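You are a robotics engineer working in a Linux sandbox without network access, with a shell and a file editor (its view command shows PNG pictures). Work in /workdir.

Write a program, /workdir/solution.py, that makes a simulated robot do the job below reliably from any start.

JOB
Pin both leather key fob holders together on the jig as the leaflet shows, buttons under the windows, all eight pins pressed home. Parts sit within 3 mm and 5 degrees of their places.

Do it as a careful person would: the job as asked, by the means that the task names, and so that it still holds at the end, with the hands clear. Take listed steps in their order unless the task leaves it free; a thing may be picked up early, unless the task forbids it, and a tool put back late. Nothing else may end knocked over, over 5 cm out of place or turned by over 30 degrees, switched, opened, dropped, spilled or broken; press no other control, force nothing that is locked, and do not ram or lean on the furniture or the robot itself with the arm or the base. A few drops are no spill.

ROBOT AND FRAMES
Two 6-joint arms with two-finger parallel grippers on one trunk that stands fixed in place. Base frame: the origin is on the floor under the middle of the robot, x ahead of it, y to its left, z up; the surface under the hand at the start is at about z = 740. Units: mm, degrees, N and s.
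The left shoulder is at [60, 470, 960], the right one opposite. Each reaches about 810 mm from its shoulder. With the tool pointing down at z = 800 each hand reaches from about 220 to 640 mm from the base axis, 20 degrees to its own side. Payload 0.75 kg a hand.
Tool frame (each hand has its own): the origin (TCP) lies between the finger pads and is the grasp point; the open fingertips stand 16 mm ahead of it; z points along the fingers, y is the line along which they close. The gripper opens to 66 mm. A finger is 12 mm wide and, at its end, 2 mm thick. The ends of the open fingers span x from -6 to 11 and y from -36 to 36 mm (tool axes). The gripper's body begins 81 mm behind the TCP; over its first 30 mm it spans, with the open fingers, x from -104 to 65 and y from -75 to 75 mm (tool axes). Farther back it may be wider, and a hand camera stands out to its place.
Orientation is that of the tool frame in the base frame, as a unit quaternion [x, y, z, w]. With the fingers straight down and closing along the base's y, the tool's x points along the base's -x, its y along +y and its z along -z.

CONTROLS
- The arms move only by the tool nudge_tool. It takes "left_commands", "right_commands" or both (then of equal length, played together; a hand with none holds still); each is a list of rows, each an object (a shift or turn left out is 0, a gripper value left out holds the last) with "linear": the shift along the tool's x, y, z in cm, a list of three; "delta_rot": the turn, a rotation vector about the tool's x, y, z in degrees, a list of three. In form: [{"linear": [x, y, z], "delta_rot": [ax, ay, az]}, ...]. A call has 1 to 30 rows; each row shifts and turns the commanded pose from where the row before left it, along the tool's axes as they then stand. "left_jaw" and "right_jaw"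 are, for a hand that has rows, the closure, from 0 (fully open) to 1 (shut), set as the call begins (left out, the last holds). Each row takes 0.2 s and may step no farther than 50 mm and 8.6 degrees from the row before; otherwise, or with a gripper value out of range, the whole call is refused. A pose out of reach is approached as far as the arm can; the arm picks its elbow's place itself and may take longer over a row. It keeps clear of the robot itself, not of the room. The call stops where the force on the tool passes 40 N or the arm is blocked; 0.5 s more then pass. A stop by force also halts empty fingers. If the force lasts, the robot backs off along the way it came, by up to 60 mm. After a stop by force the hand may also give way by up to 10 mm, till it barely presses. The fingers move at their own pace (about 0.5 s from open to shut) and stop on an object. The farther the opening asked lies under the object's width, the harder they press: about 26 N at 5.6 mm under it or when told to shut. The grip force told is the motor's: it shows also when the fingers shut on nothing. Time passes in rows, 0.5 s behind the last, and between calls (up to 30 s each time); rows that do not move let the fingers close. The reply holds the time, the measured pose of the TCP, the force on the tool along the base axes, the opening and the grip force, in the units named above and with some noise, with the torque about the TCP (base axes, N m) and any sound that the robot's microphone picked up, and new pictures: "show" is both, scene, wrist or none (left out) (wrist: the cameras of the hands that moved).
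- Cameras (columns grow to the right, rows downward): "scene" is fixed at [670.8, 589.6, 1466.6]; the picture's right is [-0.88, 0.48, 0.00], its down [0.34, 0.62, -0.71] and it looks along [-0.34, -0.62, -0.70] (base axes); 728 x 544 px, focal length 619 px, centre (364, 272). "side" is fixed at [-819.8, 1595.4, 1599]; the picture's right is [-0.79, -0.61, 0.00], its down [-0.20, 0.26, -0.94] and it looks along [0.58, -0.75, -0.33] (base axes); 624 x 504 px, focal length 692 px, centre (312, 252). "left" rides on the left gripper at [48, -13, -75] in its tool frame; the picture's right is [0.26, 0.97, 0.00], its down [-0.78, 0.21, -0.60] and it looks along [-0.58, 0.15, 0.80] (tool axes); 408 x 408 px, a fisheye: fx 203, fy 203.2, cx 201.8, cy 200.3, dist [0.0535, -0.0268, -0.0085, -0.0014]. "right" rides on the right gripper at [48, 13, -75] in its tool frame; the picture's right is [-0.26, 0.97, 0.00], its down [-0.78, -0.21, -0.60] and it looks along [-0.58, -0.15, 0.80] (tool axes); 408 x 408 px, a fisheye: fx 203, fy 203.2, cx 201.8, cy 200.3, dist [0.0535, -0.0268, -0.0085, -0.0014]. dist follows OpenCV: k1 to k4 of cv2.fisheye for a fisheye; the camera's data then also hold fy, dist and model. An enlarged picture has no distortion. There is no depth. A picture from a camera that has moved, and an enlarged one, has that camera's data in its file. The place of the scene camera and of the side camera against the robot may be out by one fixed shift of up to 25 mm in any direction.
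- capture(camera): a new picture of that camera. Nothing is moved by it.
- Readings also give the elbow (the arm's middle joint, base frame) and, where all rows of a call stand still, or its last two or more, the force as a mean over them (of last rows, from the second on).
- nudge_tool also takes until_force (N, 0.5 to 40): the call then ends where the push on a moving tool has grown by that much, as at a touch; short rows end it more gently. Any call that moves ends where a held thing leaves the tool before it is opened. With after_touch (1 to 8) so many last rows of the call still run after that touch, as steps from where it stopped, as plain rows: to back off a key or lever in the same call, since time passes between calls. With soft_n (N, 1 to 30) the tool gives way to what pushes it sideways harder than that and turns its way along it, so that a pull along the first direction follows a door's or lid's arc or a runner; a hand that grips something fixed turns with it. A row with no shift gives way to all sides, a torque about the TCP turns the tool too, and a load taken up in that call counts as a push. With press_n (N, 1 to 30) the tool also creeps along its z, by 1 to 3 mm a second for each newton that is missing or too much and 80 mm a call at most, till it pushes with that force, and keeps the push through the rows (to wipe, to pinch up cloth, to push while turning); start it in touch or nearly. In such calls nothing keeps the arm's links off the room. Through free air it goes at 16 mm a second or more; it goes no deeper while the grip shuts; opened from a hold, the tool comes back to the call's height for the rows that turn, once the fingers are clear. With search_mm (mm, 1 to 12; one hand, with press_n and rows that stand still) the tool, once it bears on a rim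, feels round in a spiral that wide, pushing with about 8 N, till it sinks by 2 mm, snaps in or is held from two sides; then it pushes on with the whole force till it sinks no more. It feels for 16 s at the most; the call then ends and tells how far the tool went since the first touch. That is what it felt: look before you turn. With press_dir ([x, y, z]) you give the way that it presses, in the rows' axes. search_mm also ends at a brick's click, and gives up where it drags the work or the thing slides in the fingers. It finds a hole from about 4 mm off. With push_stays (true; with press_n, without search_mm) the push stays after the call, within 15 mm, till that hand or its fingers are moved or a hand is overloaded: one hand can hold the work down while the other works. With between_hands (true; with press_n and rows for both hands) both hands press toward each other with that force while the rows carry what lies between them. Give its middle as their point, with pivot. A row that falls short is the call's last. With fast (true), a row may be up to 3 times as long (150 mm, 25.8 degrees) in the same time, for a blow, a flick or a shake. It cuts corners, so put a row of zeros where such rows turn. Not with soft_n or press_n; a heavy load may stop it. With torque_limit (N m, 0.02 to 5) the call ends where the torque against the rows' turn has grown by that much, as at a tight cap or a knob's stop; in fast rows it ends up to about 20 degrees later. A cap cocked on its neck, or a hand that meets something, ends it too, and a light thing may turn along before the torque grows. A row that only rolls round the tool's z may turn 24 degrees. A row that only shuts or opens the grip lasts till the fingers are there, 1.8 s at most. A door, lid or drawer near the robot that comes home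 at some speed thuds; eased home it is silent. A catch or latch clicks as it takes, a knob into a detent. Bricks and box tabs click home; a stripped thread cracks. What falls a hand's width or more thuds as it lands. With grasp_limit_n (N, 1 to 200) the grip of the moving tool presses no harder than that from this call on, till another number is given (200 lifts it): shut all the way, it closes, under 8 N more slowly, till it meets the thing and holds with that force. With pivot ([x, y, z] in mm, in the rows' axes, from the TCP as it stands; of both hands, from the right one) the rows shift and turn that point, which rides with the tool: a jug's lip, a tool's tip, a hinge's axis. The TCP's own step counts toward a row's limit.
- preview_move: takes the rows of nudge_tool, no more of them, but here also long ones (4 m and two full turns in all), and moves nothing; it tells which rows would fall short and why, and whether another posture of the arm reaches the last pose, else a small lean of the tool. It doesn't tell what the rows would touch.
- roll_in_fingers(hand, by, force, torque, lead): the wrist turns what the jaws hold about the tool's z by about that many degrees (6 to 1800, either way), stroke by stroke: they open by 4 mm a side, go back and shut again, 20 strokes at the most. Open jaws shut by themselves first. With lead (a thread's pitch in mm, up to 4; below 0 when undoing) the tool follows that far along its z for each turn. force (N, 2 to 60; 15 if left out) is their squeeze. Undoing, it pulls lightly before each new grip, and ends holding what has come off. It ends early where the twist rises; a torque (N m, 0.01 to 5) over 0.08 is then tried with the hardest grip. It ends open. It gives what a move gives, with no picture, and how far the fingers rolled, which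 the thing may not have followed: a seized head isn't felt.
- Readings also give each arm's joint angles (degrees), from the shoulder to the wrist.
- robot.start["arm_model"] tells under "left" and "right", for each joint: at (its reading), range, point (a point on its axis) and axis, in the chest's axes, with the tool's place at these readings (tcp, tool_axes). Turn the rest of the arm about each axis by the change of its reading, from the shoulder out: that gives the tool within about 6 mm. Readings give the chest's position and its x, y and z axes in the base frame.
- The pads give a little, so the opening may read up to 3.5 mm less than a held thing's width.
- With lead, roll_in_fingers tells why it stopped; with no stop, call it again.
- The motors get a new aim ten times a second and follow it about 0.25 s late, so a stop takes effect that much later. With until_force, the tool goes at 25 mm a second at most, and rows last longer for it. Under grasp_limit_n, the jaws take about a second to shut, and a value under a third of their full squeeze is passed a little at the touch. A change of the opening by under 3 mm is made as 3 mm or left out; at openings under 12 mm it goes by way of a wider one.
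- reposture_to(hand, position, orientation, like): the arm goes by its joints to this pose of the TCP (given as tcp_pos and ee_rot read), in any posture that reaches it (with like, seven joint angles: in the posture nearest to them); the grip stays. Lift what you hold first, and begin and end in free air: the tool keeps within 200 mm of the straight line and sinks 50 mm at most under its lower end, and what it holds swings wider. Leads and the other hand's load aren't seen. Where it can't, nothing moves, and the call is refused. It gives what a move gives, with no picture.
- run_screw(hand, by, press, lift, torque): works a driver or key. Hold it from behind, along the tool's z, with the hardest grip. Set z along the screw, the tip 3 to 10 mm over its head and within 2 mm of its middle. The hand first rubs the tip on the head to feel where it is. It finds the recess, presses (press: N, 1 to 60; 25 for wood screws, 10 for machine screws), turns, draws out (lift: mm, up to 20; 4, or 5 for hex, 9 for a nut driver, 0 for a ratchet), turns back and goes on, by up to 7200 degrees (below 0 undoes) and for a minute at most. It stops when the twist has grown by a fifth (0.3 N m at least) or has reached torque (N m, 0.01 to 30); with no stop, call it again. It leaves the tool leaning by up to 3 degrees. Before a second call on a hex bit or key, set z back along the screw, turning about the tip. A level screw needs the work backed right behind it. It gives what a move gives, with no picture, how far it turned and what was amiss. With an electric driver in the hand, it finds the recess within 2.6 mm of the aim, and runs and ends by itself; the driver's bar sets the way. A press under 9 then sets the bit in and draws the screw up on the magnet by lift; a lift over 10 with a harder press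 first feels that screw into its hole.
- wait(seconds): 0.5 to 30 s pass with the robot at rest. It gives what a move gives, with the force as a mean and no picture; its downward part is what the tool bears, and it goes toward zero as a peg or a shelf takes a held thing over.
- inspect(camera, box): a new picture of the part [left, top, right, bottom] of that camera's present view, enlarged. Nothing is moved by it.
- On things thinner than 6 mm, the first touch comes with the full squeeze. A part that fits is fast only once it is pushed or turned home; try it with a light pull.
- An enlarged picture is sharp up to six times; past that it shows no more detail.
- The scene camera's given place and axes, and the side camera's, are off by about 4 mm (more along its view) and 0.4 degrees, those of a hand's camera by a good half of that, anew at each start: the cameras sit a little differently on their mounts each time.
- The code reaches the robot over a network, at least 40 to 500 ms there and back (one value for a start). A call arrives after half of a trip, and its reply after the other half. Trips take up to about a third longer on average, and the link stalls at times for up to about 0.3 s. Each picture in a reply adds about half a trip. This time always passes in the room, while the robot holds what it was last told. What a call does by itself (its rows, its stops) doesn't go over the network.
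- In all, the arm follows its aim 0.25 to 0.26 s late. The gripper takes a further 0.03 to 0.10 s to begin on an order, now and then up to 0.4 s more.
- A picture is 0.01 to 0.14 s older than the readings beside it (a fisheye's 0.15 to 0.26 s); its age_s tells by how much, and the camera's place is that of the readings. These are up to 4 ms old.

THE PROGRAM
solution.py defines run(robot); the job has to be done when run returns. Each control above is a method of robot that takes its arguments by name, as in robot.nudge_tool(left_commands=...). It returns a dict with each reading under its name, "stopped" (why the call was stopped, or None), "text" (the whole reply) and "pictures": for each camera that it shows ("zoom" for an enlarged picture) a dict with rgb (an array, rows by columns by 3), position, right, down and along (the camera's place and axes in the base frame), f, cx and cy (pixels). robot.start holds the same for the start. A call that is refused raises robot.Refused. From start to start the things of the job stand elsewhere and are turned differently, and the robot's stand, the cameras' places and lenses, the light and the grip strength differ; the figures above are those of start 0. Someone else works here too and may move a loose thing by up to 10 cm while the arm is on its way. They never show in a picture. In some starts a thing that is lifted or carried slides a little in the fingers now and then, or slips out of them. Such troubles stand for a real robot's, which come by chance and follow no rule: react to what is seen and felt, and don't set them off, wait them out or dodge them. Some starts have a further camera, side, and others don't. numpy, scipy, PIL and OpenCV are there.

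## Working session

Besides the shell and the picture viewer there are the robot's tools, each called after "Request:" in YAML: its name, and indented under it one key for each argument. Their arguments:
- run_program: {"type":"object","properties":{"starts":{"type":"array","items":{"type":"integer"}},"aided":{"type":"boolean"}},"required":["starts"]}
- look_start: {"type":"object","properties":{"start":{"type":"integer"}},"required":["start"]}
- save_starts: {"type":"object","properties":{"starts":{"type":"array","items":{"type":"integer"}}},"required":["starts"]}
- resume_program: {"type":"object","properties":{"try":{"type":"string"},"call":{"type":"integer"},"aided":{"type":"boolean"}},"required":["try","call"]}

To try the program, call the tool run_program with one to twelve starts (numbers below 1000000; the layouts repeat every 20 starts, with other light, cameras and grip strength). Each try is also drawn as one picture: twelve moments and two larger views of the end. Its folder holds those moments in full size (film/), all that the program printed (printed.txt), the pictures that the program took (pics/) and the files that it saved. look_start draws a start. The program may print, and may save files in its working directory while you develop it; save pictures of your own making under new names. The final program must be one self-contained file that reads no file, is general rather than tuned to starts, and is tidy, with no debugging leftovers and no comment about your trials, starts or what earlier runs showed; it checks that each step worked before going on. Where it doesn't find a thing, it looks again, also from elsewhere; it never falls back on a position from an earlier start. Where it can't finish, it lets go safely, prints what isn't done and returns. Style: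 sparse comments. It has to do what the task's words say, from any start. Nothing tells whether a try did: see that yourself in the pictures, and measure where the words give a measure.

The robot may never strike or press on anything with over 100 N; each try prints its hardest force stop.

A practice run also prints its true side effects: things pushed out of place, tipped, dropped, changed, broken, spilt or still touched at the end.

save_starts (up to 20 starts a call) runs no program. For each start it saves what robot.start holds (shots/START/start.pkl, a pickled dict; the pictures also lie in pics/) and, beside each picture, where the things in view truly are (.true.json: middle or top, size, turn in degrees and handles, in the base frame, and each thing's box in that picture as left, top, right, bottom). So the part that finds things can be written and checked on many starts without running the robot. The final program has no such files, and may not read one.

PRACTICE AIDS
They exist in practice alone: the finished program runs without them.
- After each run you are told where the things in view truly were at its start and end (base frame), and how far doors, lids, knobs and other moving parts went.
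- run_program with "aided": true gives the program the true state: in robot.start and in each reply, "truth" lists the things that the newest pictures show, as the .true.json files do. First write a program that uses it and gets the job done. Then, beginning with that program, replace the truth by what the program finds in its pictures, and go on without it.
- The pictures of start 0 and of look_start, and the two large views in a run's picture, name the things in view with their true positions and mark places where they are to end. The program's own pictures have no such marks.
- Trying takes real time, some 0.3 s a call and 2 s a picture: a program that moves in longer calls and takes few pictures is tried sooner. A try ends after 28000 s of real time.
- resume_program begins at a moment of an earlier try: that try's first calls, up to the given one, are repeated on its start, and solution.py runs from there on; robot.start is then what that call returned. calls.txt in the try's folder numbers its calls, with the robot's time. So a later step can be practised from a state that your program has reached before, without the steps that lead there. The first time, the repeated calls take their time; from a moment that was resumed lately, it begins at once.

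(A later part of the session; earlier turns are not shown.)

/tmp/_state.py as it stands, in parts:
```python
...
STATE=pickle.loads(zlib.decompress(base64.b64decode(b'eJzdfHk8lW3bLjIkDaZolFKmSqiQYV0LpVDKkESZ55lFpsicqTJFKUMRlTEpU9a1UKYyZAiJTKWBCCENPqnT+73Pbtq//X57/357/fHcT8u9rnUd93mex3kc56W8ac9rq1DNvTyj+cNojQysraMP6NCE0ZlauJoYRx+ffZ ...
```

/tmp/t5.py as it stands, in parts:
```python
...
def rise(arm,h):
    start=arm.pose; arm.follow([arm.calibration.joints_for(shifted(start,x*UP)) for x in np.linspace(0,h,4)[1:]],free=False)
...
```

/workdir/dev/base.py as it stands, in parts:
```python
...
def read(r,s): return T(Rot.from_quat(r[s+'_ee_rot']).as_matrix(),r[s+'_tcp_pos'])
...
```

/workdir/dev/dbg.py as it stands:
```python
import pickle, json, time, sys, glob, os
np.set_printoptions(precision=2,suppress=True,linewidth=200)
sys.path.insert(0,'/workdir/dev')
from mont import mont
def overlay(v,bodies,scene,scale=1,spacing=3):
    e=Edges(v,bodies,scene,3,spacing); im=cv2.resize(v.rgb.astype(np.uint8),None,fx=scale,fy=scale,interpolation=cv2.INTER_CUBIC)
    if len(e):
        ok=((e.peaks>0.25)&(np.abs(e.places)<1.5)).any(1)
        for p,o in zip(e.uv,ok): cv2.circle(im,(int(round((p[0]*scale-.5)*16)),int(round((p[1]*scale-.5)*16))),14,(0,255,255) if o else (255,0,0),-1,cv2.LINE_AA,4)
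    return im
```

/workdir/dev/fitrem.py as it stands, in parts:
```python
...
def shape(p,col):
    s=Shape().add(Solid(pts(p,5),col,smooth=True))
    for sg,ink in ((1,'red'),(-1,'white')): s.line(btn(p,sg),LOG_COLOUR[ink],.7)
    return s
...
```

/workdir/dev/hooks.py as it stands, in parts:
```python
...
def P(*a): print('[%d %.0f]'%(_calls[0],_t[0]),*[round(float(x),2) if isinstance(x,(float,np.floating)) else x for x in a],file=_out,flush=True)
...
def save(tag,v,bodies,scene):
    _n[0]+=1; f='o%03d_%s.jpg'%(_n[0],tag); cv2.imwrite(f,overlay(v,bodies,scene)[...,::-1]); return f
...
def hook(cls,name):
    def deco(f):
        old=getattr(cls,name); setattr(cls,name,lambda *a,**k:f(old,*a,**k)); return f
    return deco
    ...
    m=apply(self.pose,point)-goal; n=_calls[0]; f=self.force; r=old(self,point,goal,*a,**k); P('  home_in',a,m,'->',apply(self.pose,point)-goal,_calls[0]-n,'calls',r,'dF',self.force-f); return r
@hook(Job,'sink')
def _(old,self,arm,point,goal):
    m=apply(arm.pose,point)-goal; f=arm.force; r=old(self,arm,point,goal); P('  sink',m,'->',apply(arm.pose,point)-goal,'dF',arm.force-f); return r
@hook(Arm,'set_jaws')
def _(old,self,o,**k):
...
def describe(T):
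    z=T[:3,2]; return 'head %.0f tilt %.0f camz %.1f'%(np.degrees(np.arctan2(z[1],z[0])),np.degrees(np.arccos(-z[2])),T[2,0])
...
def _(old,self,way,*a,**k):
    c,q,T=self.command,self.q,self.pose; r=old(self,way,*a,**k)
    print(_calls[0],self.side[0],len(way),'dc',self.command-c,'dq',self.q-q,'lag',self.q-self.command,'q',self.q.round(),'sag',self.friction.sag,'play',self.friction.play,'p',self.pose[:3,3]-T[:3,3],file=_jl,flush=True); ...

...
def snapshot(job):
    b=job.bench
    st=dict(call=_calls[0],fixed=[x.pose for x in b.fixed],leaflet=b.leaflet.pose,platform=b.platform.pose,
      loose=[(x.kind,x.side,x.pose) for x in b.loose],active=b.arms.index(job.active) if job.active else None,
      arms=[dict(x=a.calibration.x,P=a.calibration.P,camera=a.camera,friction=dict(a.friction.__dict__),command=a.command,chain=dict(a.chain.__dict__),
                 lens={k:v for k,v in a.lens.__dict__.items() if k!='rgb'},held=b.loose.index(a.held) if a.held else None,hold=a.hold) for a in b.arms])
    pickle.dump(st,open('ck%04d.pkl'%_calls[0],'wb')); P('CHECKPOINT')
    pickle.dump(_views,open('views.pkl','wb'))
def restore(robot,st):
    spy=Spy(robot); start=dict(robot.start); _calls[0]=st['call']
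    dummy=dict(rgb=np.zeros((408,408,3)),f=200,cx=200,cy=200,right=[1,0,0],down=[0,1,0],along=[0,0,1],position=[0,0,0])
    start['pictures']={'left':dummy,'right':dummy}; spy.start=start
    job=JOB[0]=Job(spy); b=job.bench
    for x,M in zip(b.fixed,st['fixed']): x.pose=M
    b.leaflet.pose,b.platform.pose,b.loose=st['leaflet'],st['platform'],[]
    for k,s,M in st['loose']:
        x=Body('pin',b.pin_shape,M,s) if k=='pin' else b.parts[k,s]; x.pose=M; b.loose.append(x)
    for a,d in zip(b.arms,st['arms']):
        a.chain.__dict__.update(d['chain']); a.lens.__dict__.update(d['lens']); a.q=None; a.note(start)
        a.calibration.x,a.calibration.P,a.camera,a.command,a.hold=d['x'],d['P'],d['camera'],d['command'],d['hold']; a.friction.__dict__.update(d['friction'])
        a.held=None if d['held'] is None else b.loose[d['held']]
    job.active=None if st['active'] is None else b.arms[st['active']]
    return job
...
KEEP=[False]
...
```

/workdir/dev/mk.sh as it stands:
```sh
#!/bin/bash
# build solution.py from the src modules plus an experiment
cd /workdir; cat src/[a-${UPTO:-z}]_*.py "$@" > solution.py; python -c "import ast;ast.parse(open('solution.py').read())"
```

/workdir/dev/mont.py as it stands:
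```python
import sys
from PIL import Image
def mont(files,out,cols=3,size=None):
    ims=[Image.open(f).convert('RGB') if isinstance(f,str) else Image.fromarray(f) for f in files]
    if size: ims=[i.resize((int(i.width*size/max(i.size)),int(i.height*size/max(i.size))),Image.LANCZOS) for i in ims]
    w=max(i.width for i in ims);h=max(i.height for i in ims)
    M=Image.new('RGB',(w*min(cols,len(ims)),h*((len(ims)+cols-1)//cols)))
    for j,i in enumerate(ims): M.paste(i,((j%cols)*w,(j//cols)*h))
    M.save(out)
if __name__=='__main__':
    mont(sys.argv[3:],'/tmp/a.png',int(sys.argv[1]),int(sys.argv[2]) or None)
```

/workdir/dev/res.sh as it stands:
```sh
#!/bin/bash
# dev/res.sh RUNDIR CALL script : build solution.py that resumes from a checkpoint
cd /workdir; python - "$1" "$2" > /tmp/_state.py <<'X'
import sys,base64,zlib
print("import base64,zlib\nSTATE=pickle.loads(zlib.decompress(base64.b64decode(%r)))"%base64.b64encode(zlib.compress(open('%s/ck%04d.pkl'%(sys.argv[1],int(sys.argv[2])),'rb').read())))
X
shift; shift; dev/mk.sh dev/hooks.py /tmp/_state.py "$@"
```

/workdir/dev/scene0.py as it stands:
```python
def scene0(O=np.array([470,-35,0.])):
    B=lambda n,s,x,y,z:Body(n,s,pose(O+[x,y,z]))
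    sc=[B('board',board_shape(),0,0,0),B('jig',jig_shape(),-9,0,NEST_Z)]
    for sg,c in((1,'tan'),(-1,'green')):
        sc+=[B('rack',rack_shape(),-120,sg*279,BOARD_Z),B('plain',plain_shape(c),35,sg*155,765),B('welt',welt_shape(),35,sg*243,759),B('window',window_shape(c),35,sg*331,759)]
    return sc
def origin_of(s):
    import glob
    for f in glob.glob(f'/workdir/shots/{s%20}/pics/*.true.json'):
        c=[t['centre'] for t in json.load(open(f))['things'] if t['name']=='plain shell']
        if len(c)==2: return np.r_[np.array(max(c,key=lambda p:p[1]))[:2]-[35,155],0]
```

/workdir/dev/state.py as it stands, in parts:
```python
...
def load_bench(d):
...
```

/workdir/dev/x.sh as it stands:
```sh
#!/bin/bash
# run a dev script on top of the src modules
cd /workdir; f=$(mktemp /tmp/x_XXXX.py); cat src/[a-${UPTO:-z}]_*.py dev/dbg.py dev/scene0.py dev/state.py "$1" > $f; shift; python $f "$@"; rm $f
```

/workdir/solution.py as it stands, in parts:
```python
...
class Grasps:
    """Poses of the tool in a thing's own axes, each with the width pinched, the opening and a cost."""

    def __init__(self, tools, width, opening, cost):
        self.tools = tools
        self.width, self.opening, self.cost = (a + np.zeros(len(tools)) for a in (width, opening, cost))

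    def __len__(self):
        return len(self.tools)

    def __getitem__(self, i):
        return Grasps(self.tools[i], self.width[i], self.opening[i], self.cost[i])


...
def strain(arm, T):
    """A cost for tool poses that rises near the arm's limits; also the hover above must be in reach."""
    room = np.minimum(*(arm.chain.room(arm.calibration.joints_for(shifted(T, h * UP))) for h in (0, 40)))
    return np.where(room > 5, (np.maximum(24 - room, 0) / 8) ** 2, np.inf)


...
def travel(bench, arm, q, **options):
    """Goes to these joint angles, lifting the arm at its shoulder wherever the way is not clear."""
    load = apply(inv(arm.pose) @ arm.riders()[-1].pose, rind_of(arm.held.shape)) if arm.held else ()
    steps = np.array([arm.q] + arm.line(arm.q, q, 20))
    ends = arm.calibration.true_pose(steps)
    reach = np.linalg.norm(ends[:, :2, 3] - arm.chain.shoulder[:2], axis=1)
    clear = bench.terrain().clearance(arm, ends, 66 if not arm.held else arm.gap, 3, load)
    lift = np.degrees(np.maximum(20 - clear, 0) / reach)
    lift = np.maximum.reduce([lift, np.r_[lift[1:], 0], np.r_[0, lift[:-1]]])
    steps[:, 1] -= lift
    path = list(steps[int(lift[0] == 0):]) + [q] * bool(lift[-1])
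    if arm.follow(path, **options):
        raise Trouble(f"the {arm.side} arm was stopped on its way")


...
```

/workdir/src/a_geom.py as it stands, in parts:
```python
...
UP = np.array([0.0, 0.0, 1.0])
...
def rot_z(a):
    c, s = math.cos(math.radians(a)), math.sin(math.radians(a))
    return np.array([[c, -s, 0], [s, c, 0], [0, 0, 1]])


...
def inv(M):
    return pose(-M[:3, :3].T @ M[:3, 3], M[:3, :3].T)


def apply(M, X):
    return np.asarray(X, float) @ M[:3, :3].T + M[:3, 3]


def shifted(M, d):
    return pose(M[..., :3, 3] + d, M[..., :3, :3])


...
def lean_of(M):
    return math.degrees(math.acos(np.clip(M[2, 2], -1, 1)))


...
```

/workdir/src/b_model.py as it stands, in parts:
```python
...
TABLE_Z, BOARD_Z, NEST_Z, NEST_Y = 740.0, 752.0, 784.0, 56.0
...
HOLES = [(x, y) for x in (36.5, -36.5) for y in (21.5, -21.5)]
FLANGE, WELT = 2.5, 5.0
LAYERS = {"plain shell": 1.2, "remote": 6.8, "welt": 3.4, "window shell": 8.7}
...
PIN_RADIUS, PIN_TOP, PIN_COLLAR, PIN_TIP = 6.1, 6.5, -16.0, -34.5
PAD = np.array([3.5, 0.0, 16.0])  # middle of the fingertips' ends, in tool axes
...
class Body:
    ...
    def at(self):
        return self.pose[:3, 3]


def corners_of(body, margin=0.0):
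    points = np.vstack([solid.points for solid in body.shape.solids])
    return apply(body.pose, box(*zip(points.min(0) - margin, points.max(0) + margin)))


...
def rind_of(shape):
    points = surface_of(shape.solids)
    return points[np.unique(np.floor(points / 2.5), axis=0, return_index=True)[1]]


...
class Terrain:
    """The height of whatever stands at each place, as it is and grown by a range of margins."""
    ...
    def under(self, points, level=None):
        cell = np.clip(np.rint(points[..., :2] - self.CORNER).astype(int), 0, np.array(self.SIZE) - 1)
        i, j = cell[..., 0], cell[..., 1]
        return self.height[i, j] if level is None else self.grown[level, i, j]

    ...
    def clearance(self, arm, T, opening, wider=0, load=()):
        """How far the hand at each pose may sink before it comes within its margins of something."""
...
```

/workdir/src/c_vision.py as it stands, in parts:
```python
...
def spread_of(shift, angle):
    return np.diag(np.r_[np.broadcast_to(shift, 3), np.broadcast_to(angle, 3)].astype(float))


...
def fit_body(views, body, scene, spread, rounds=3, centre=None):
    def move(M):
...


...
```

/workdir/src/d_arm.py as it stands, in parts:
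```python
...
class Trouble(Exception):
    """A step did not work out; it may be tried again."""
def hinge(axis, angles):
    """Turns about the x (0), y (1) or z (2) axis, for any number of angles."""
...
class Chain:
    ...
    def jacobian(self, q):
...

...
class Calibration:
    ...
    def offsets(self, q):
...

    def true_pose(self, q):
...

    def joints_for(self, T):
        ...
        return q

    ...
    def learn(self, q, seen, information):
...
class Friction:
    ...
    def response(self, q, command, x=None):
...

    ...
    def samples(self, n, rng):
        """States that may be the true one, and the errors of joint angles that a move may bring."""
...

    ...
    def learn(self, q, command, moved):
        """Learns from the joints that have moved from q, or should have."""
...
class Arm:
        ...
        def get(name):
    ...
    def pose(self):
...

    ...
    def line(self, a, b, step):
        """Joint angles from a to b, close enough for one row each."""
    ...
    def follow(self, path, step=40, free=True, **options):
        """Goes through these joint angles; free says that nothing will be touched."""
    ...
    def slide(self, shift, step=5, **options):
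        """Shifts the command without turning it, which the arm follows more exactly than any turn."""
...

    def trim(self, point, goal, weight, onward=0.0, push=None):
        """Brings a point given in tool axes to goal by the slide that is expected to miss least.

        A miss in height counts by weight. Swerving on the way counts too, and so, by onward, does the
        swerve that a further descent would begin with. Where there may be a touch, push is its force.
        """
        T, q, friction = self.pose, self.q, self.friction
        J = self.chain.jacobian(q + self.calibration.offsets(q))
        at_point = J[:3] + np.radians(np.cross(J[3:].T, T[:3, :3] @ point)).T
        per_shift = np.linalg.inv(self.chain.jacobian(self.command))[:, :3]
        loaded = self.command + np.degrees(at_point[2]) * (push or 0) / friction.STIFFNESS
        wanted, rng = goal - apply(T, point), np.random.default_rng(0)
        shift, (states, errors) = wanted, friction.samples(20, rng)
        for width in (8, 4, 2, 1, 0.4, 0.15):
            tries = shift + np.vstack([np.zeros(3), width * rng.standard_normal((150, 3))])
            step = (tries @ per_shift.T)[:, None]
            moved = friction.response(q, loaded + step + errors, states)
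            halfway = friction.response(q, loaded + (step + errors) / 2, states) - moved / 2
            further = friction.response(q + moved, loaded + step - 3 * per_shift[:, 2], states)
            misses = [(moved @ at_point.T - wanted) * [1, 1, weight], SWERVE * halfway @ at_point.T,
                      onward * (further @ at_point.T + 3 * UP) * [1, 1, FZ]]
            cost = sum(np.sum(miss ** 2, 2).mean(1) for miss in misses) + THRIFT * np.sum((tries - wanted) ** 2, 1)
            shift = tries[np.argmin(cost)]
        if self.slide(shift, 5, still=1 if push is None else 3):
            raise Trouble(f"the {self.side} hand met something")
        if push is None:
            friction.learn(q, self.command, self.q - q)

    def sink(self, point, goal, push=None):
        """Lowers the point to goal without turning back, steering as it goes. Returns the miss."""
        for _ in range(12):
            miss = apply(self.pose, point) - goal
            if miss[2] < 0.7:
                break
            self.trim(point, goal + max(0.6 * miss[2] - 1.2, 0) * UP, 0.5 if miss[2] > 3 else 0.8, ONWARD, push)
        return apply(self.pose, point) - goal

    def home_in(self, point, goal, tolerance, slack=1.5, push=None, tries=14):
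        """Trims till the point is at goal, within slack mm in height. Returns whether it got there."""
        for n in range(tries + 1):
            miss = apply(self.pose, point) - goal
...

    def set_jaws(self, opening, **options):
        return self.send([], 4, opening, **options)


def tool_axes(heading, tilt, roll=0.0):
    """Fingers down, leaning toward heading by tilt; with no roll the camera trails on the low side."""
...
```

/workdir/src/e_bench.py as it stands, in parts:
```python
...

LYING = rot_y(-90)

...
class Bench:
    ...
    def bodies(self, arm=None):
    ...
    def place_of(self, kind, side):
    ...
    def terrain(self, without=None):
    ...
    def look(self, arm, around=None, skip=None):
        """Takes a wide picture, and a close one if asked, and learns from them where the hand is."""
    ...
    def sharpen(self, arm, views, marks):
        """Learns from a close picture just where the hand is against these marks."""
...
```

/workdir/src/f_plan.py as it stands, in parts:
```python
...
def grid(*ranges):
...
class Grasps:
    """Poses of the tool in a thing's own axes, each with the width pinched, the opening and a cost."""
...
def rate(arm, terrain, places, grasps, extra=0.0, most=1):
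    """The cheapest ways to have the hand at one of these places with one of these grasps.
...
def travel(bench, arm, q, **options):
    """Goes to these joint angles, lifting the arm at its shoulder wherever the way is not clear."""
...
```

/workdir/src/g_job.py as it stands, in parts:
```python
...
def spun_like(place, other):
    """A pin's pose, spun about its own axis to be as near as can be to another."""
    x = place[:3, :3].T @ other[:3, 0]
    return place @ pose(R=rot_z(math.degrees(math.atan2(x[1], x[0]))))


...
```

```bash
cd /workdir && python - <<'X'
s=open('src/d_arm.py').read()
a=s.index("    def trim(self"); b=s.index("    def set_jaws")
s=s[:a]+'''    def trim(self, point, goal, weight, onward=0.0, push=None):
        """Brings a point given in tool axes to goal by the slide that is expected to miss least.

        A miss in height counts by weight, and the swerve that a further descent would begin with by
        onward. Where there may be a touch, push is its force, and the slide is kept short.
        """
        T, q, friction = self.pose, self.q, self.friction
        J = self.chain.jacobian(q + self.calibration.offsets(q))
        at_point = J[:3] + np.radians(np.cross(J[3:].T, T[:3, :3] @ point)).T
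        per_shift = np.linalg.inv(self.chain.jacobian(self.command))[:, :3]
        loaded = self.command + np.degrees(at_point[2]) * (push or 0) / friction.STIFFNESS
        wanted, rng = goal - apply(T, point), np.random.default_rng(0)
        shift, (states, errors) = wanted, friction.samples(20, rng)
        thrift = 0.001 if push is None else 0.03 / (1 + push) ** 2
        for width in (8, 4, 2, 1, 0.4, 0.15):
            tries = shift + np.vstack([np.zeros(3), width * rng.standard_normal((150, 3))])
            command = loaded + (tries @ per_shift.T)[:, None]
            moved = friction.response(q, command + errors, states)
            further = friction.response(q + moved, command - 3 * per_shift[:, 2], states)
            misses = (moved @ at_point.T - wanted) * [1, 1, weight], onward * (further @ at_point.T + 3 * UP) * [1, 1, 0.3]
            cost = sum(np.sum(miss ** 2, 2).mean(1) for miss in misses) + thrift * np.sum((tries - wanted) ** 2, 1)
            shift = tries[np.argmin(cost)]
        if self.slide(shift, 5, still=1 if push is None else 3):
            raise Trouble(f"the {self.side} hand met something")
        if push is None:
            friction.learn(q, self.command, self.q - q)

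    def sink(self, point, goal, push=None):
        """Lowers the point to goal without turning back, steering as it goes."""
        for _ in range(8 if push is None else 5):
            above = (apply(self.pose, point) - goal)[2]
            if above < 0.7:
                break
            self.trim(point, goal + max(0.6 * above - 1.2, 0) * UP, 0.5 if above > 3 else 0.8, 0.7, push)

    def home_in(self, point, goal, tolerance, slack, push=None):
        """Trims till the point is at goal, within slack mm in height. Returns whether it got there."""
        for _ in range(10):
            miss = apply(self.pose, point) - goal
            level = abs(miss[2]) < slack
            if level and np.abs(miss[:2]).max() < tolerance:
                return True
            self.trim(point, goal, 0.35 if level else 1.2, 0, push)
        return False

    def miss(self, T, points):
        """How far some points of the tool are off their places at pose T: aside at worst, and above."""
        off = apply(self.pose, points) - apply(T, points)
        return np.hypot(off[:, 0], off[:, 1]).max(), off[:, 2].mean()

'''+s[b:]
open('src/d_arm.py','w').write(s)
s=open('dev/hooks.py').read()
a=s.index("@hook(Job,'sink')"); b=s.index("@hook(Arm,'set_jaws')")
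s=s[:a]+'''@hook(Arm,'sink')
def _(old,self,point,goal,*a):
    m=apply(self.pose,point)-goal; f=self.force; n=_calls[0]; r=old(self,point,goal,*a); P('  sink',a,m,'->',apply(self.pose,point)-goal,_calls[0]-n,'calls dF',self.force-f); return r
'''+s[b:]
s=s.replace("'sag',self.friction.sag,'play',self.friction.play","'sag',self.friction.x[:6],'play',self.friction.x[6:12]")
s=s.replace("a.friction.__dict__.update(d['friction'])","a.friction.__dict__.update(d['friction'] if 'gearing' in d['friction'] else {})")
open('dev/hooks.py','w').write(s)
X
cat > dev/e_press.py <<'X'
def press_tools():
    heading,tilt,roll=grid(range(0,360,15),range(0,46,15),(180,))
    R=tool_axes(heading,tilt,roll)
    point=PAD+np.outer(np.where(tilt>0,5,0),[1,0,0])*np.sign(-R[:,2,0:1]+1e-9)
    return Grasps(pose(PIN_TOP*UP-np.einsum('nij,nj->ni',R,point),R),0,0,np.abs(tilt-15)/15)
def run(robot):
    job=restore(robot,STATE); b=job.bench; KEEP[0]=True
    try:
        arm=job.active
        homes=[(s,b.parts['window shell',s].pose@pose([hx,hy,FLANGE-PIN_COLLAR])) for hx,hy in HOLES for s in (1,-1)]
        pin=max(b.pins,key=lambda p:p.at[2])
        side,home=min(homes,key=lambda h:math.dist(h[1][:2,3],pin.at[:2])); shell=b.parts['window shell',side]
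        pin.pose=shifted(home,4*UP)
        def see():
            views=b.look(arm,lambda:corners_of(pin,10),pin); b.sharpen(arm,views,[shell])
            r=fit_body(views,pin,b.bodies(arm),spread_of([.4,.4,3],[1.5,1.5,.01]),4,apply(pin.pose,[0,0,-25]))
            P('PIN',pin.at-home[:3,3],lean_of(pin.pose),r.share,r.count,save('result',views[1],[pin,shell],b.bodies(arm)))
        see()
        G=press_tools(); c,_,g=rate(arm,b.terrain(pin),pose(home[:3,3])[None],G)
        tool=G.tools[g[0]]; point=apply(inv(tool),PIN_TOP*UP); P(describe(tool),c,point)
        travel(b,arm,arm.calibration.joints_for(shifted(pose(pin.at)@tool,20*UP)),opening=0)
        see()
        top=apply(pin.pose,PIN_TOP*UP); end=apply(home,PIN_TOP*UP)
        arm.sink(point,top+1.5*UP)
        f0=arm.force; force=0; n=0
        while force<31 and n<30:
            here=apply(arm.pose,point); n+=1
            arm.trim(point,np.r_[top[:2],here[2]-2],1,0,force)
            new=apply(arm.pose,point)
            P('DOWN',force,new-end,'dF',arm.force-f0)
            force=force+2+0.1*force if here[2]-new[2]<1 else force
        for force in (15,0):
            arm.trim(point,apply(arm.pose,point),1,0,force); P('relax',apply(arm.pose,point)-end,'dF',arm.force-f0)
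        job.rise(arm,20)
        pin.pose=shifted(home,1*UP); see()
        snapshot(job)
    except Exception: P(traceback.format_exc())
X
dev/res.sh runs/027_start1 630 dev/e_press.py
```

```text
(no output)
```

Request:
resume_program:
  try: "runs/027_start1"
  call: 630
  aided: true

```text
start 1: the program ran to its end; ended at 936 s after 29 calls; force stops 0; side effects: none; picture: runs/033_start1/film.png
truly, at the start (base frame, mm): plain shell middle [505.0, 120.0, 763.0], turned 0.0 degrees; car remote middle [407.0, 118.0, 761.0], turned 128.0 degrees; ring welt middle [488.0, 208.0, 761.0], turned 0.0 degrees; window shell middle [505.0, 296.0, 765.0], turned 0.0 degrees; plain shell middle [505.0, -190.0, 763.0], turned 0.0 degrees; car remote middle [370.0, -185.0, 761.0], turned 0.0 degrees; ring welt middle [489.0, -278.0, 761.0], turned 0.0 degrees; window shell middle [505.0, -366.0, 765.0], turned 0.0 degrees; stitching pin middle [325.0, -29.0, 758.0], turned 43.0 degrees; stitching pin middle [295.0, -31.0, 746.0], turned 76.0 degrees; stitching pin middle [377.0, 297.0, 758.0], turned -39.0 degrees; stitching pin middle [321.0, 257.0, 758.0], turned -34.0 degrees; stitching pin middle [350.0, -106.0, 758.0], turned 59.0 degrees; stitching pin middle [347.0, -221.0, 758.0], turned 72.0 degrees; stitching pin middle [377.0, -224.0, 758.0], turned 66.0 degrees; stitching pin middle [295.0, -311.0, 750.0], turned -36.0 degrees
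truly, at the end (base frame, mm): plain shell middle [461.0, 21.0, 783.0], turned 0.0 degrees; car remote middle [461.0, 22.0, 791.0], turned 1.0 degrees; ring welt middle [444.0, 22.0, 790.0], turned 0.0 degrees; window shell middle [461.0, 21.0, 798.0], turned 2.0 degrees; plain shell middle [461.0, -91.0, 783.0], turned 0.0 degrees; car remote middle [460.0, -90.0, 791.0], turned -1.0 degrees; ring welt middle [444.0, -90.0, 790.0], turned -1.0 degrees; window shell middle [461.0, -91.0, 798.0], turned -1.0 degrees; stitching pin middle [325.0, -29.0, 758.0], turned 43.0 degrees; stitching pin middle [295.0, -31.0, 746.0], turned 76.0 degrees; stitching pin middle [377.0, 297.0, 758.0], turned -39.0 degrees; stitching pin middle [321.0, 257.0, 758.0], turned -34.0 degrees; stitching pin middle [498.0, -69.0, 797.0], turned -157.0 degrees; stitching pin middle [347.0, -221.0, 758.0], turned 72.0 degrees; stitching pin middle [377.0, -224.0, 758.0], turned 66.0 degrees; stitching pin middle [294.0, -310.0, 750.0], turned -41.0 degrees
```

```bash
cd /workdir && cut -c1-200 runs/033_start1/dbg.txt; python dev/mont.py 3 500 runs/033_start1/o*result.jpg
```

```text
[632 895]   reg right [-0.07 -0.32 -0.44  0.    0.14 -0.02] 0.95/297 o001_reg.jpg
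[633 895]   sharp [ 0.11  0.31  0.47  0.03 -0.04  0.05] 0.84/32
[633 895] PIN [ 0.13 -0.42  5.37] 0.78 0.94 93 o002_result.jpg
[633 895] head 15 tilt 15 camz 0.3 [0.07] [-1.5 -0.  16. ]
[636 901]   reg right [-0.47 -0.02  0.39 -0.04  0.07  0.06] 0.71/314 o003_reg.jpg
[637 901]   sharp [0. 0. 0. 0. 0. 0.] 0.46/28
[637 901] PIN [ 0.4  -0.08  5.05] 0.06 0.55 22 o004_result.jpg
[641 907]   sink () [-2.16 -1.32 16.76] -> [-0.15  0.82  0.44] 4 calls dF [-0.55  0.28 -0.01]
[642 908] DOWN 0 [0.68 0.59 4.86] dF [ 0.61 -0.11  0.48]
[643 910] DOWN 0 [1.91 1.64 4.79] dF [1.27 0.34 0.78]
[644 912] DOWN 2.0 [1.14 1.07 4.37] dF [9.63 8.7  3.56]
[645 913] DOWN 4.2 [1.18 0.96 4.3 ] dF [9.07 8.18 4.43]
[646 915] DOWN 6.62 [1.13 0.91 4.25] dF [8.68 7.53 6.7 ]
[647 916] DOWN 9.28 [1.38 0.9  3.94] dF [8.89 7.78 8.76]
[648 918] DOWN 12.21 [1.19 0.67 3.85] dF [ 8.63  7.71 10.97]
[649 920] DOWN 15.43 [1.27 0.8  4.07] dF [ 7.03  5.83 13.36]
[650 922] DOWN 18.97 [ 0.51 -0.26  3.93] dF [ 8.31  7.47 16.31]
[651 923]   !! None ['heard: snap']
[651 923] DOWN 22.87 [-0.78 -1.11 -0.31] dF [ 8.64  7.74 18.11]
[652 925] DOWN 22.87 [ 0.67  0.05 -0.37] dF [ 8.04  7.44 23.68]
[653 927] DOWN 27.16 [ 0.9   0.22 -0.44] dF [ 9.39  8.13 26.7 ]
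[654 929] relax [ 1.59  0.87 -0.64] dF [ 2.09  1.66 17.32]
[655 932] relax [ 2.19  1.88 -0.27] dF [ 0.29 -0.92  1.44]
[658 935]   reg right [-0.36 -0.06  0.38 -0.06  0.05  0.05] 0.69/307 o005_reg.jpg
[659 935]   sharp [0. 0. 0. 0. 0. 0.] 0.53/27
[659 935] PIN [ 0.39 -0.06 -0.2 ] 0.31 0.26 6 o006_result.jpg
[659 935] CHECKPOINT
```

View /tmp/a.png

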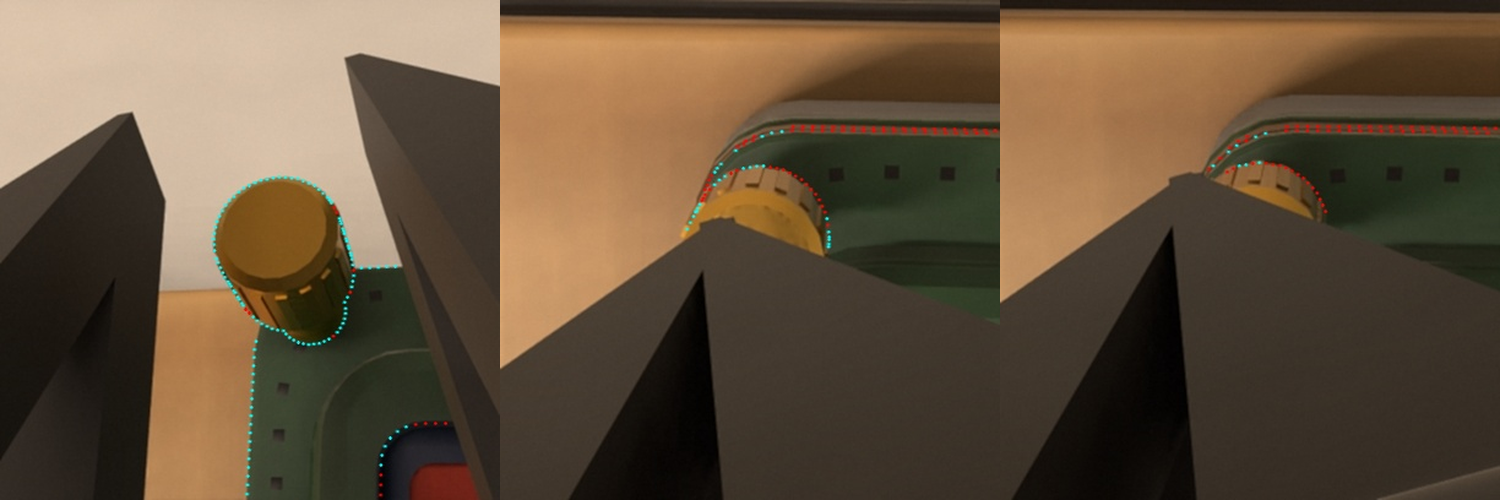

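```bash
cd /workdir && cat > src/f_plan.py <<'X'


# ---------------------------------------------------------------- choosing grasps and ways

# For each way to pinch a part: the fingers' turn on it, the width, the height of their lowest corner, a cost.
PINCHES = {"plain shell": [(0, 58, -0.7, 0)], "welt": [(0, 58, 0.6, 0)], "window shell": [(0, 41.5, 3.7, 0)],
           "remote": [(0, 35, -1.5, 0), (90, 58, -1.5, 3)]}
STOP_COST, DEAD_END_COST = 12, 40


def grid(*ranges):
    return [a.ravel().astype(float) for a in np.meshgrid(*ranges, indexing="ij")]


class Grasps:
    """Poses of the tool in a thing's own axes, each with the width pinched, the opening and a cost."""

    def __init__(self, tools, width, opening, cost):
        self.tools = tools
        self.width, self.opening, self.cost = (a + np.zeros(tools.shape[:-2]) for a in (width, opening, cost))

    def __getitem__(self, i):
        return Grasps(self.tools[i], self.width[i], self.opening[i], self.cost[i])


def part_grasps(kind):
    reach = {"remote": 6, "window shell": 12}.get(kind, 24)
    alongs, sways = ((-1, 0, 1), (-30, -15, 0, 15, 30)) if kind == "remote" else ((-1, -0.5, 0, 0.5, 1), [0])
    way, tilt, roll, along, sway, wide = grid(range(len(PINCHES[kind])), range(-55, 56, 5), (0, 180), alongs, sways, (1, 0))
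    yaw, width, low, cost = np.array(PINCHES[kind])[way.astype(int)].T
    across = hinge(2, yaw) @ hinge(0, sway)
    R = across @ hinge(1, 180 - tilt) @ hinge(2, roll)
    a = np.radians(tilt)
    tip = np.column_stack([along * reach - 4 * (kind == "welt") + 2 * np.sin(a), 0 * a, low + 5 * np.abs(np.sin(a))])
    view = np.abs(tilt + np.where(roll > 0, -25, 25))
    cost = cost + view / 25 + np.abs(along) * 1.5 + 2 * (1 - wide)
    return Grasps(pose(np.einsum("nij,nj->ni", across, tip) - R @ PAD, R), width,
                  np.minimum(width + np.where(wide, 14, 5), 66), cost)


def pin_grasps(bends, rolls, skews, places):
    """The fingers point along the needle, or off it by bend. They take the head, the neck or the needle."""
    bend, roll, skew, place, wide = grid(bends, rolls, skews, range(places), (1, 0))
    z, width, depth, cost = np.array([(0, 12.2, 3.2, 0), (-11, 6, 2.2, 9), (-22, 2.2, 1.5, 12)])[place.astype(int)].T
    R = hinge(1, 180 - bend) @ hinge(0, skew) @ hinge(2, roll)
    centre = PAD - np.outer(depth, UP)
    cost = cost + np.abs(bend - 58) / 15 + np.abs(skew) / 3 + 2 * (1 - wide)
    return Grasps(pose(np.outer(z, UP) - np.einsum("nij,nj->ni", R, centre), R), width, width + np.where(wide, 11, 4), cost)


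@functools.lru_cache(None)
def grasps_for(kind, last_leg):
    if kind != "pin":
        return part_grasps(kind)
    if last_leg:
        return pin_grasps((35, 45, 52, 60), [180], [0], 1)
    return pin_grasps((35, 45, 52, 60, 68, 76, 90, 105, 120, 135, 150), (0, 180), (-30, -15, 0, 15, 30), 3)


def presses():
    """The shut fingertips, or their lower edge, on the top of an upright pin."""
    tilt = np.arange(0.0, 50, 15)
    R = tool_axes(0 * tilt, tilt, 180)
    edge = PAD - np.outer(np.where(tilt > 0, 5, 0), [1, 0, 0])
    return Grasps(pose(PIN_TOP * UP - np.einsum("nij,nj->ni", R, edge), R), 0, 0, np.abs(tilt - 15) / 15)


def spun_like(place, other):
    """A pin's pose, spun about its own axis to be as near as can be to another."""
    x = place[:3, :3].T @ other[:3, 0]
    return place @ pose(R=rot_z(math.degrees(math.atan2(x[1], x[0]))))


def variants(body, place):
    """All the poses that come to the same for this thing."""
    if body.kind != "pin":
        return place[None]
    return spun_like(place, pose(R=LYING)) @ pose(R=hinge(2, np.arange(0.0, 360, 10)))


def strain(arm, T):
    """A cost for tool poses that rises near the arm's limits; also the hover above must be in reach."""
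    cost, down = np.full(T.shape[:-2], np.inf), T[..., 2, 2] < -0.15
    room = np.minimum(*(arm.chain.room(arm.calibration.joints_for(shifted(T[down], h * UP))) for h in (0, 40)))
    cost[down] = np.where(room > 5, (np.maximum(24 - room, 0) / 8) ** 2, np.inf)
    return cost + 12 * np.abs(T[..., 2, 1])


def cheapest(arm, terrain, T, opening, cost=0.0, slack=0.2):
    """For each row of tool poses, the cost and the number of the best that is in reach and clear."""
    cost, opening, rows = cost + strain(arm, T), np.broadcast_to(opening, T.shape[:2]), np.arange(len(T))
    checked = np.isinf(cost)
    while True:
        best = cost.argmin(1)
        i = np.flatnonzero(~checked[rows, best])
        if not len(i):
            return cost[rows, best], best
        j = best[i]
        clear, wider = (terrain.clearance(arm, T[i, j], opening[i, j], k) for k in (0, 2))
        cost[i, j] += np.where(clear > -slack, (wider < clear - 2) + 3 * np.maximum(-clear, 0), np.inf)
        checked[i, j] = True


def free_places(bench, terrain, body):
    """Poses in which the thing can lie on the board, well clear of all else."""
    x, y, yaw = grid((-135, -105, -75, -45, 0, 45, 80), range(-320, 321, 40), range(0, 360, 30))
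    R = LYING if body.kind == "pin" else np.eye(3)
    rind = rind_of(body.shape)
    places = bench.board.pose @ pose(np.column_stack([x, y, 0 * x + BOARD_Z - (rind @ R[2]).min()]), hinge(2, yaw) @ R)
    points = rind[::len(rind) // 60] @ np.swapaxes(places[:, :3, :3], 1, 2) + places[:, None, :3, 3]
    return places[(terrain.under(points, 6).max(1) < BOARD_Z + 1) & (terrain.under(points).min(1) > BOARD_Z - 1)]


class Leg:
    """One carry of a thing: from source to place, which is its goal or else a stop on the way."""

    def __init__(self, cost, arm, body, grasp, source, place, last):
        self.cost, self.arm, self.body, self.grasp = cost, arm, body, grasp
        self.source, self.place, self.last = source, place, last


class Planner:
    """Finds the next leg that brings one of some like things to a goal."""

    def __init__(self, bench, bodies, goal):
        self.bench, self.bodies, like = bench, bodies, bodies[0]
        self.goals, self.last_grasps = variants(like, goal), grasps_for(like.kind, True)
        self.here, self.there = bench.terrain(), Terrain(bench.bodies() + [Body(like.kind, like.shape, goal)])

    def reach(self, arm, terrain, places, grasps, extra=0.0, slack=0.2):
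        return cheapest(arm, terrain, places @ grasps.tools[:, None], grasps.opening[:, None], extra, slack)

    @functools.cached_property
    def finishes(self):
        return {arm: self.reach(arm, self.there, self.goals, self.last_grasps) for arm in self.bench.arms}

    @functools.cached_property
    def stops(self):
        """Free places on the board, each with the cost of going on from there."""
        places = free_places(self.bench, self.here, self.bodies[0])
        onward = np.full(len(places), DEAD_END_COST, float)
        for arm, (finish, _) in self.finishes.items():
            cost = finish + self.last_grasps.cost
            good = np.argsort(cost)[:8]
            grasps = self.last_grasps[good]
            onward = np.minimum(onward, cheapest(arm, self.here, places[:, None] @ grasps.tools, grasps.opening, cost[good])[0])
        return places, onward + STOP_COST + np.linalg.norm(places[:, :2, 3] - self.bench.jig.at[:2], axis=1) / 200

    def leg(self, arm, body, grasps, last, slack):
        sources, start = variants(body, body.pose), 0.0
        if arm.held is not body:
            start, source = self.reach(arm, self.here, sources, grasps, 0.0, slack)
        cost = grasps.cost + start
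        good = np.argsort(cost)[:min(np.isfinite(cost).sum(), 10000 if last else 60)]
        if not len(good):
            return None
        places, extra = (self.goals, 0.0) if last else self.stops
        end, place = self.reach(arm, self.there if last else self.here, places, grasps[good], extra, slack)
        k = np.argmin(cost[good] + end)
        source = None if arm.held is body else sources[source[good[k]]]
        return Leg(cost[good[k]] + end[k], arm, body, grasps[good[k]], source, places[place[k]], last)

    def best(self, choices, slacks):
        for slack in slacks:
            legs = []
            for last in (True, False):
                if last or not any(leg.cost < STOP_COST + 3 for leg in legs):
                    legs += filter(None, (self.leg(arm, body, grasps, last, slack) for arm, body, grasps in choices(last)))
            if any(np.isfinite(leg.cost) for leg in legs):
                return min(legs, key=lambda leg: leg.cost)
        raise Trouble(f"there is no way to move the {self.bodies[0]}")

    def fetch(self):
        return self.best(lambda last: [(arm, body, grasps_for(body.kind, last))
                                       for arm in self.bench.arms for body in self.bodies], (0.2, 1.5, 3))

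    def go_on(self, arm, opening, may_finish):
        """The leg for what the hand holds, as it holds it."""
        grasps = Grasps(inv(arm.hold)[None], arm.gap, opening, 0)
        return self.best(lambda last: [(arm, arm.held, grasps)] * (may_finish or not last), (1.5, 4, 10))


def travel(bench, arm, q, **options):
    """Goes to these joint angles, lifting the arm at its shoulder wherever the way is not clear."""
    load = apply(arm.hold, rind_of(arm.held.shape)) if arm.held else ()
    steps = np.array([arm.q] + arm.line(arm.q, q, 20))
    ends = arm.calibration.true_pose(steps)
    reach = np.linalg.norm(ends[:, :2, 3] - arm.chain.shoulder[:2], axis=1)
    clear = bench.terrain().clearance(arm, ends, 66 if not arm.held else arm.gap, 3, load)
    lift = np.degrees(np.maximum(20 - clear, 0) / reach)
    lift = np.maximum.reduce([lift, np.r_[lift[1:], 0], np.r_[0, lift[:-1]]])
    steps[:, 1] -= lift
    path = list(steps[int(lift[0] == 0):]) + [q] * bool(lift[-1])
    if arm.follow(path, **options):
        raise Trouble(f"the {arm.side} arm was stopped on its way")
X
sed -i 's/^LYING = rot_y(-90)/LYING = rot_y(90)/' src/e_bench.py
cat > /tmp/t6.py <<'X'
def stack(b):
    for (k,s),x in b.parts.items():
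        x.pose=b.place_of(k,s)
        if x not in b.loose: b.loose.append(x)
for n in sys.argv[1:]:
    b=load_bench('runs/012_start'+n); t=time.time(); print('start',n,len(b.pins))
    def bring(bodies,goal):
        for k in range(4):
            t=time.time()
            try: L=Planner(b,bodies,goal).fetch()
            except Trouble as e: print('  !!',e,[(inv(b.board.pose)@x.pose)[:3,3] for x in bodies]); return None
            if not L.last or L.cost>8 or L.body.kind=='pin': print('  ',L.body,L.arm.side,'last' if L.last else 'STOP %s'%(L.place[:2,3]-b.board.at[:2]),'%.1f'%L.cost,(L.source[:3,3]-b.board.at).round(),describe(L.source@L.grasp.tools),'|',describe(L.place@L.grasp.tools),L.grasp.opening,'%.1fs'%(time.time()-t))
            L.body.pose=L.place
            if L.last: return L.body
    for kind in LAYERS:
        for s in (1,-1):
            if b.parts[kind,s] in b.loose: bring([b.parts[kind,s]],b.place_of(kind,s))
    stack(b); free=b.pins
    for hx,hy in HOLES:
        for s in (1,-1):
            if not free: break
            p=bring(free,b.place_of('window shell',s)@pose([hx,hy,FLANGE-PIN_COLLAR+4.5]))
            if p: free.remove(p)
X
dev/x.sh /tmp/t6.py 0 13
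```

```text
start 0 8
   black remote right last 9.4 [ 87. -38. 760.] head   94 tilt  41 camz 0.7 | head    0 tilt  40 camz 0.6 49.0 0.2s
   brass pin right last 1.3 [-115.  -50.  758.] head   -1 tilt  38 camz -0.6 | head   30 tilt  52 camz 0.8 23.2 0.2s
   brass pin left last 5.2 [109. 196. 758.] head  -88 tilt  38 camz -0.6 | head  -30 tilt  52 camz 0.8 23.2 0.2s
   brass pin right STOP [-135.     -0.07] 17.1 [-183. -317.  746.] head   89 tilt  22 camz -0.4 | head  -30 tilt  22 camz -0.4 16.2 8.2s
   brass pin left last 0.3 [-135.   -0.  758.] head  -30 tilt  30 camz -0.5 | head  -20 tilt  60 camz 0.9 23.2 0.2s
   brass pin left STOP [-135.02   39.93] 16.9 [-170.  295.  759.] head  143 tilt   3 camz 0.1 | head  -90 tilt  30 camz 0.5 23.2 6.6s
   brass pin right last 0.1 [-135.   40.  758.] head   90 tilt  30 camz -0.5 | head   -0 tilt  60 camz 0.9 23.2 0.2s
  !! there is no way to move the brass pin [array([-176.07,   61.29,  746.08]), array([-176.97,   11.23,  746.09]), array([ 62.79,  48.29, 758.07]), array([-178.5 ,  296.63,  746.1 ])]
  !! there is no way to move the brass pin [array([-176.07,   61.29,  746.08]), array([-176.97,   11.23,  746.09]), array([ 62.79,  48.29, 758.07]), array([-178.5 ,  296.63,  746.1 ])]
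  !! there is no way to move the brass pin [array([-176.07,   61.29,  746.08]), array([-176.97,   11.23,  746.09]), array([ 62.79,  48.29, 758.07]), array([-178.5 ,  296.63,  746.1 ])]
  !! there is no way to move the brass pin [array([-176.07,   61.29,  746.08]), array([-176.97,   11.23,  746.09]), array([ 62.79,  48.29, 758.07]), array([-178.5 ,  296.63,  746.1 ])]
start 13 8
   black remote left STOP [-135.67  119.24] 18.8 [-107.  174.  760.] head  -26 tilt   5 camz -0.1 | head    0 tilt   5 camz -0.1 49.0 0.8s
   brass pin left last 1.2 [-29. 337. 758.] head  -97 tilt  30 camz -0.5 | head  -60 tilt  60 camz 0.9 23.2 0.2s
   brass pin right last 1.8 [-182.   77.  746.] head   42 tilt  30 camz -0.5 | head   60 tilt  60 camz 0.9 23.2 0.2s
   brass pin right last 6.3 [-107. -161.  758.] head  159 tilt  30 camz -0.5 | head   20 tilt  60 camz 0.9 23.2 0.2s
   brass pin right STOP [-104.32 -120.59] 15.1 [-158.  -74.  758.] head   19 tilt   0 camz -0.0 | head  -90 tilt   0 camz -0.0 23.2 4.6s
   brass pin right last 0.2 [-104. -121.  758.] head   90 tilt  30 camz -0.5 | head   10 tilt  60 camz 0.9 23.2 0.2s
   brass pin left STOP [-135.9   159.24] 25.4 [-142.  291.  758.] head   28 tilt   0 camz 0.0 | head -150 tilt   0 camz 0.0 17.0 3.1s
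   brass pin left last 0.2 [-136.  159.  758.] head   30 tilt  30 camz -0.5 | head  -20 tilt  60 camz 0.9 23.2 0.1s
   brass pin right STOP [-134.55  -80.76] 25.1 [ -88. -257.  758.] head   74 tilt   0 camz -0.0 | head  150 tilt   0 camz 0.0 17.0 1.7s
   brass pin right last 0.1 [-135.  -81.  758.] head  -30 tilt  30 camz -0.5 | head   20 tilt  60 camz 0.9 23.2 0.1s
   brass pin left last 14.7 [146. 280. 746.] head   -4 tilt  46 camz -0.7 | head  -20 tilt  45 camz 0.7 23.2 1.1s
  !! there is no way to move the brass pin [array([ 60.4 , -63.85, 758.1 ])]
```

```bash
cd /workdir && cat > /tmp/t7.py <<'X'
def stack(b):
    for (k,s),x in b.parts.items():
        x.pose=b.place_of(k,s)
        if x not in b.loose: b.loose.append(x)
args=((35, 45, 52, 60, 68, 76, 90, 105, 120, 135, 150), (0, 180), (-30, -15, 0, 15, 30), range(3),(1,0))
meta=np.array(grid(*args)).T
for n in sys.argv[1:]:
    b=load_bench('runs/012_start'+n); stack(b); G=grasps_for('pin',False); ter=b.terrain()
    for p in b.pins:
        V=variants(p,p.pose); T=(V@G.tools[:,None]); best=[]
        for arm in b.arms:
            c,_=cheapest(arm,ter,T,G.opening[:,None],G.cost[:,None]); best.append(c.min())
        if min(best)<14: continue
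        M=inv(b.board.pose)@p.pose
        print(n,M[:3,3].round(),'head %.0f pitch %.0f'%(np.degrees(np.arctan2(-M[1,2],-M[0,2])),np.degrees(np.arcsin(-M[2,2]))),np.round(best,1))
        if min(best)<99: continue
        for arm in b.arms:
            s=strain(arm,T); i,j=np.nonzero(np.isfinite(s))
            if not len(i): continue
            cl=ter.clearance(arm,T[i,j],G.opening[i]); k=np.argsort(-cl)[:2]
            print('    ',arm.side,len(i),[(meta[i[m]],j[m]*10,round(cl[m],1),describe(T[i[m],j[m]])) for m in k])
X
time dev/x.sh /tmp/t7.py 0 1 2 3 4 7 11 12 13 15
```

```text
0 [-176.   61.  746.] head -73 pitch -0 [inf inf]
     left 5806 [(array([ 90., 180.,  15.,   2.,   1.]), np.int64(10), np.float64(-7.5), 'head   18 tilt   5 camz 0.0'), (array([ 90., 180., -15.,   2.,   1.]), np.int64(340), np.float64(-7.5), 'head   18 tilt   5 camz 0.0')]
     right 3650 [(array([120.,   0., -30.,   2.,   1.]), np.int64(310), np.float64(-7.0), 'head   77 tilt  30 camz -0.3'), (array([ 90., 180., -15.,   2.,   1.]), np.int64(340), np.float64(-7.5), 'head   18 tilt   5 camz 0.0')]
0 [-177.   11.  746.] head 89 pitch 0 [inf inf]
     left 3566 [(array([120.,   0.,   0.,   2.,   0.]), np.int64(0), np.float64(-3.2), 'head  -91 tilt  30 camz -0.5'), (array([120.,   0.,  15.,   2.,   0.]), np.int64(10), np.float64(-3.5), 'head -104 tilt  30 camz -0.5')]
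     right 5470 [(array([ 90., 180.,   0.,   2.,   1.]), np.int64(0), np.float64(-3.5), 'head   89 tilt   0 camz -0.0'), (array([ 90., 180., -30.,   2.,   1.]), np.int64(330), np.float64(-3.5), 'head   89 tilt   0 camz -0.0')]
0 [ 63.  48. 758.] head -52 pitch 0 [inf inf]
     left 1502 [(array([ 52., 180.,  15.,   2.,   0.]), np.int64(30), np.float64(-8.2), 'head  -67 tilt  38 camz -0.5'), (array([ 45., 180.,  30.,   2.,   0.]), np.int64(50), np.float64(-8.6), 'head  -66 tilt  39 camz -0.5')]
     right 1128 [(array([90.,  0., 30.,  2.,  1.]), np.int64(0), np.float64(-9.8), 'head   37 tilt  30 camz 0.0'), (array([90.,  0., 30.,  2.,  0.]), np.int64(0), np.float64(-9.8), 'head   37 tilt  30 camz 0.0')]
0 [-178.  297.  746.] head -48 pitch 0 [inf inf]
     left 9264 [(array([120., 180., -30.,   0.,   1.]), np.int64(330), np.float64(-8.5), 'head  139 tilt  26 camz 0.4'), (array([135.,   0., -30.,   0.,   1.]), np.int64(330), np.float64(-10.4), 'head  143 tilt  39 camz -0.6')]
1 [-179.  -10.  746.] head 76 pitch 0 [inf inf]
     left 3444 [(array([135.,   0.,  30.,   0.,   1.]), np.int64(40), np.float64(-5.6), 'head -103 tilt  38 camz -0.5'), (array([ 90.,   0., -30.,   1.,   1.]), np.int64(330), np.float64(-5.7), 'head   76 tilt   0 camz 0.0')]
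     right 6284 [(array([90.,  0., 30.,  1.,  1.]), np.int64(30), np.float64(-5.7), 'head   76 tilt   0 camz 0.0'), (array([90.,  0.,  0.,  1.,  1.]), np.int64(0), np.float64(-5.7), 'head   76 tilt   0 camz 0.0')]
1 [-110. -190.  758.] head 157 pitch 0 [ inf 14.2]
1 [-141.  303.  758.] head -124 pitch -0 [15.1  inf]
3 [ 125. -155.  746.] head -76 pitch -0 [ inf 25.4]
4 [-180.  102.  746.] head -62 pitch -0 [inf inf]
     left 6670 [(array([120., 180., -30.,   0.,   1.]), np.int64(310), np.float64(-3.3), 'head   88 tilt  30 camz 0.3'), (array([120.,   0., -30.,   0.,   1.]), np.int64(310), np.float64(-3.3), 'head   88 tilt  30 camz -0.3')]
     right 3136 [(array([120., 180., -30.,   0.,   1.]), np.int64(310), np.float64(-3.3), 'head   88 tilt  30 camz 0.3'), (array([120.,   0., -30.,   0.,   1.]), np.int64(310), np.float64(-3.3), 'head   88 tilt  30 camz -0.3')]
4 [ -96. -248.  758.] head -104 pitch -0 [inf inf]
     right 8698 [(array([ 68., 180., -30.,   2.,   0.]), np.int64(10), np.float64(-6.6), 'head -167 tilt  45 camz -0.4'), (array([ 60., 180., -15.,   2.,   0.]), np.int64(20), np.float64(-7.0), 'head -152 tilt  46 camz -0.5')]
7 [ -97. -264.  758.] head 69 pitch 0 [ inf 16.1]
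11 [ 142. -258.  746.] head -62 pitch -0 [ inf 19.4]
12 [-173.  183.  747.] head 88 pitch 25 [15.4 16.6]
12 [-173. -287.  746.] head -88 pitch 0 [inf inf]
     right 9442 [(array([105., 180.,  30.,   2.,   0.]), np.int64(30), np.float64(-5.0), 'head   89 tilt  13 camz 0.2'), (array([120.,   0.,  30.,   2.,   0.]), np.int64(30), np.float64(-5.4), 'head   85 tilt  26 camz -0.4')]
13 [148. 279. 746.] head 6 pitch -0 [inf inf]
     left 290 [(array([ 45., 180., -15.,   0.,   1.]), np.int64(350), np.float64(-0.4), 'head   -5 tilt  44 camz -0.7'), (array([ 45., 180., -30.,   0.,   1.]), np.int64(340), np.float64(-0.6), 'head  -17 tilt  41 camz -0.7')]
13 [ 60. -64. 758.] head 7 pitch 0 [inf inf]
     right 1134 [(array([ 60., 180.,   0.,   2.,   0.]), np.int64(330), np.float64(-8.8), 'head   48 tilt  41 camz -0.4'), (array([ 52., 180., -30.,   2.,   0.]), np.int64(300), np.float64(-8.9), 'head   40 tilt  39 camz -0.3')]
15 [130. -84. 746.] head -50 pitch 89 [ inf 15.6]
real	1m25.356s
user	1m17.187s
sys	0m5.370s
```

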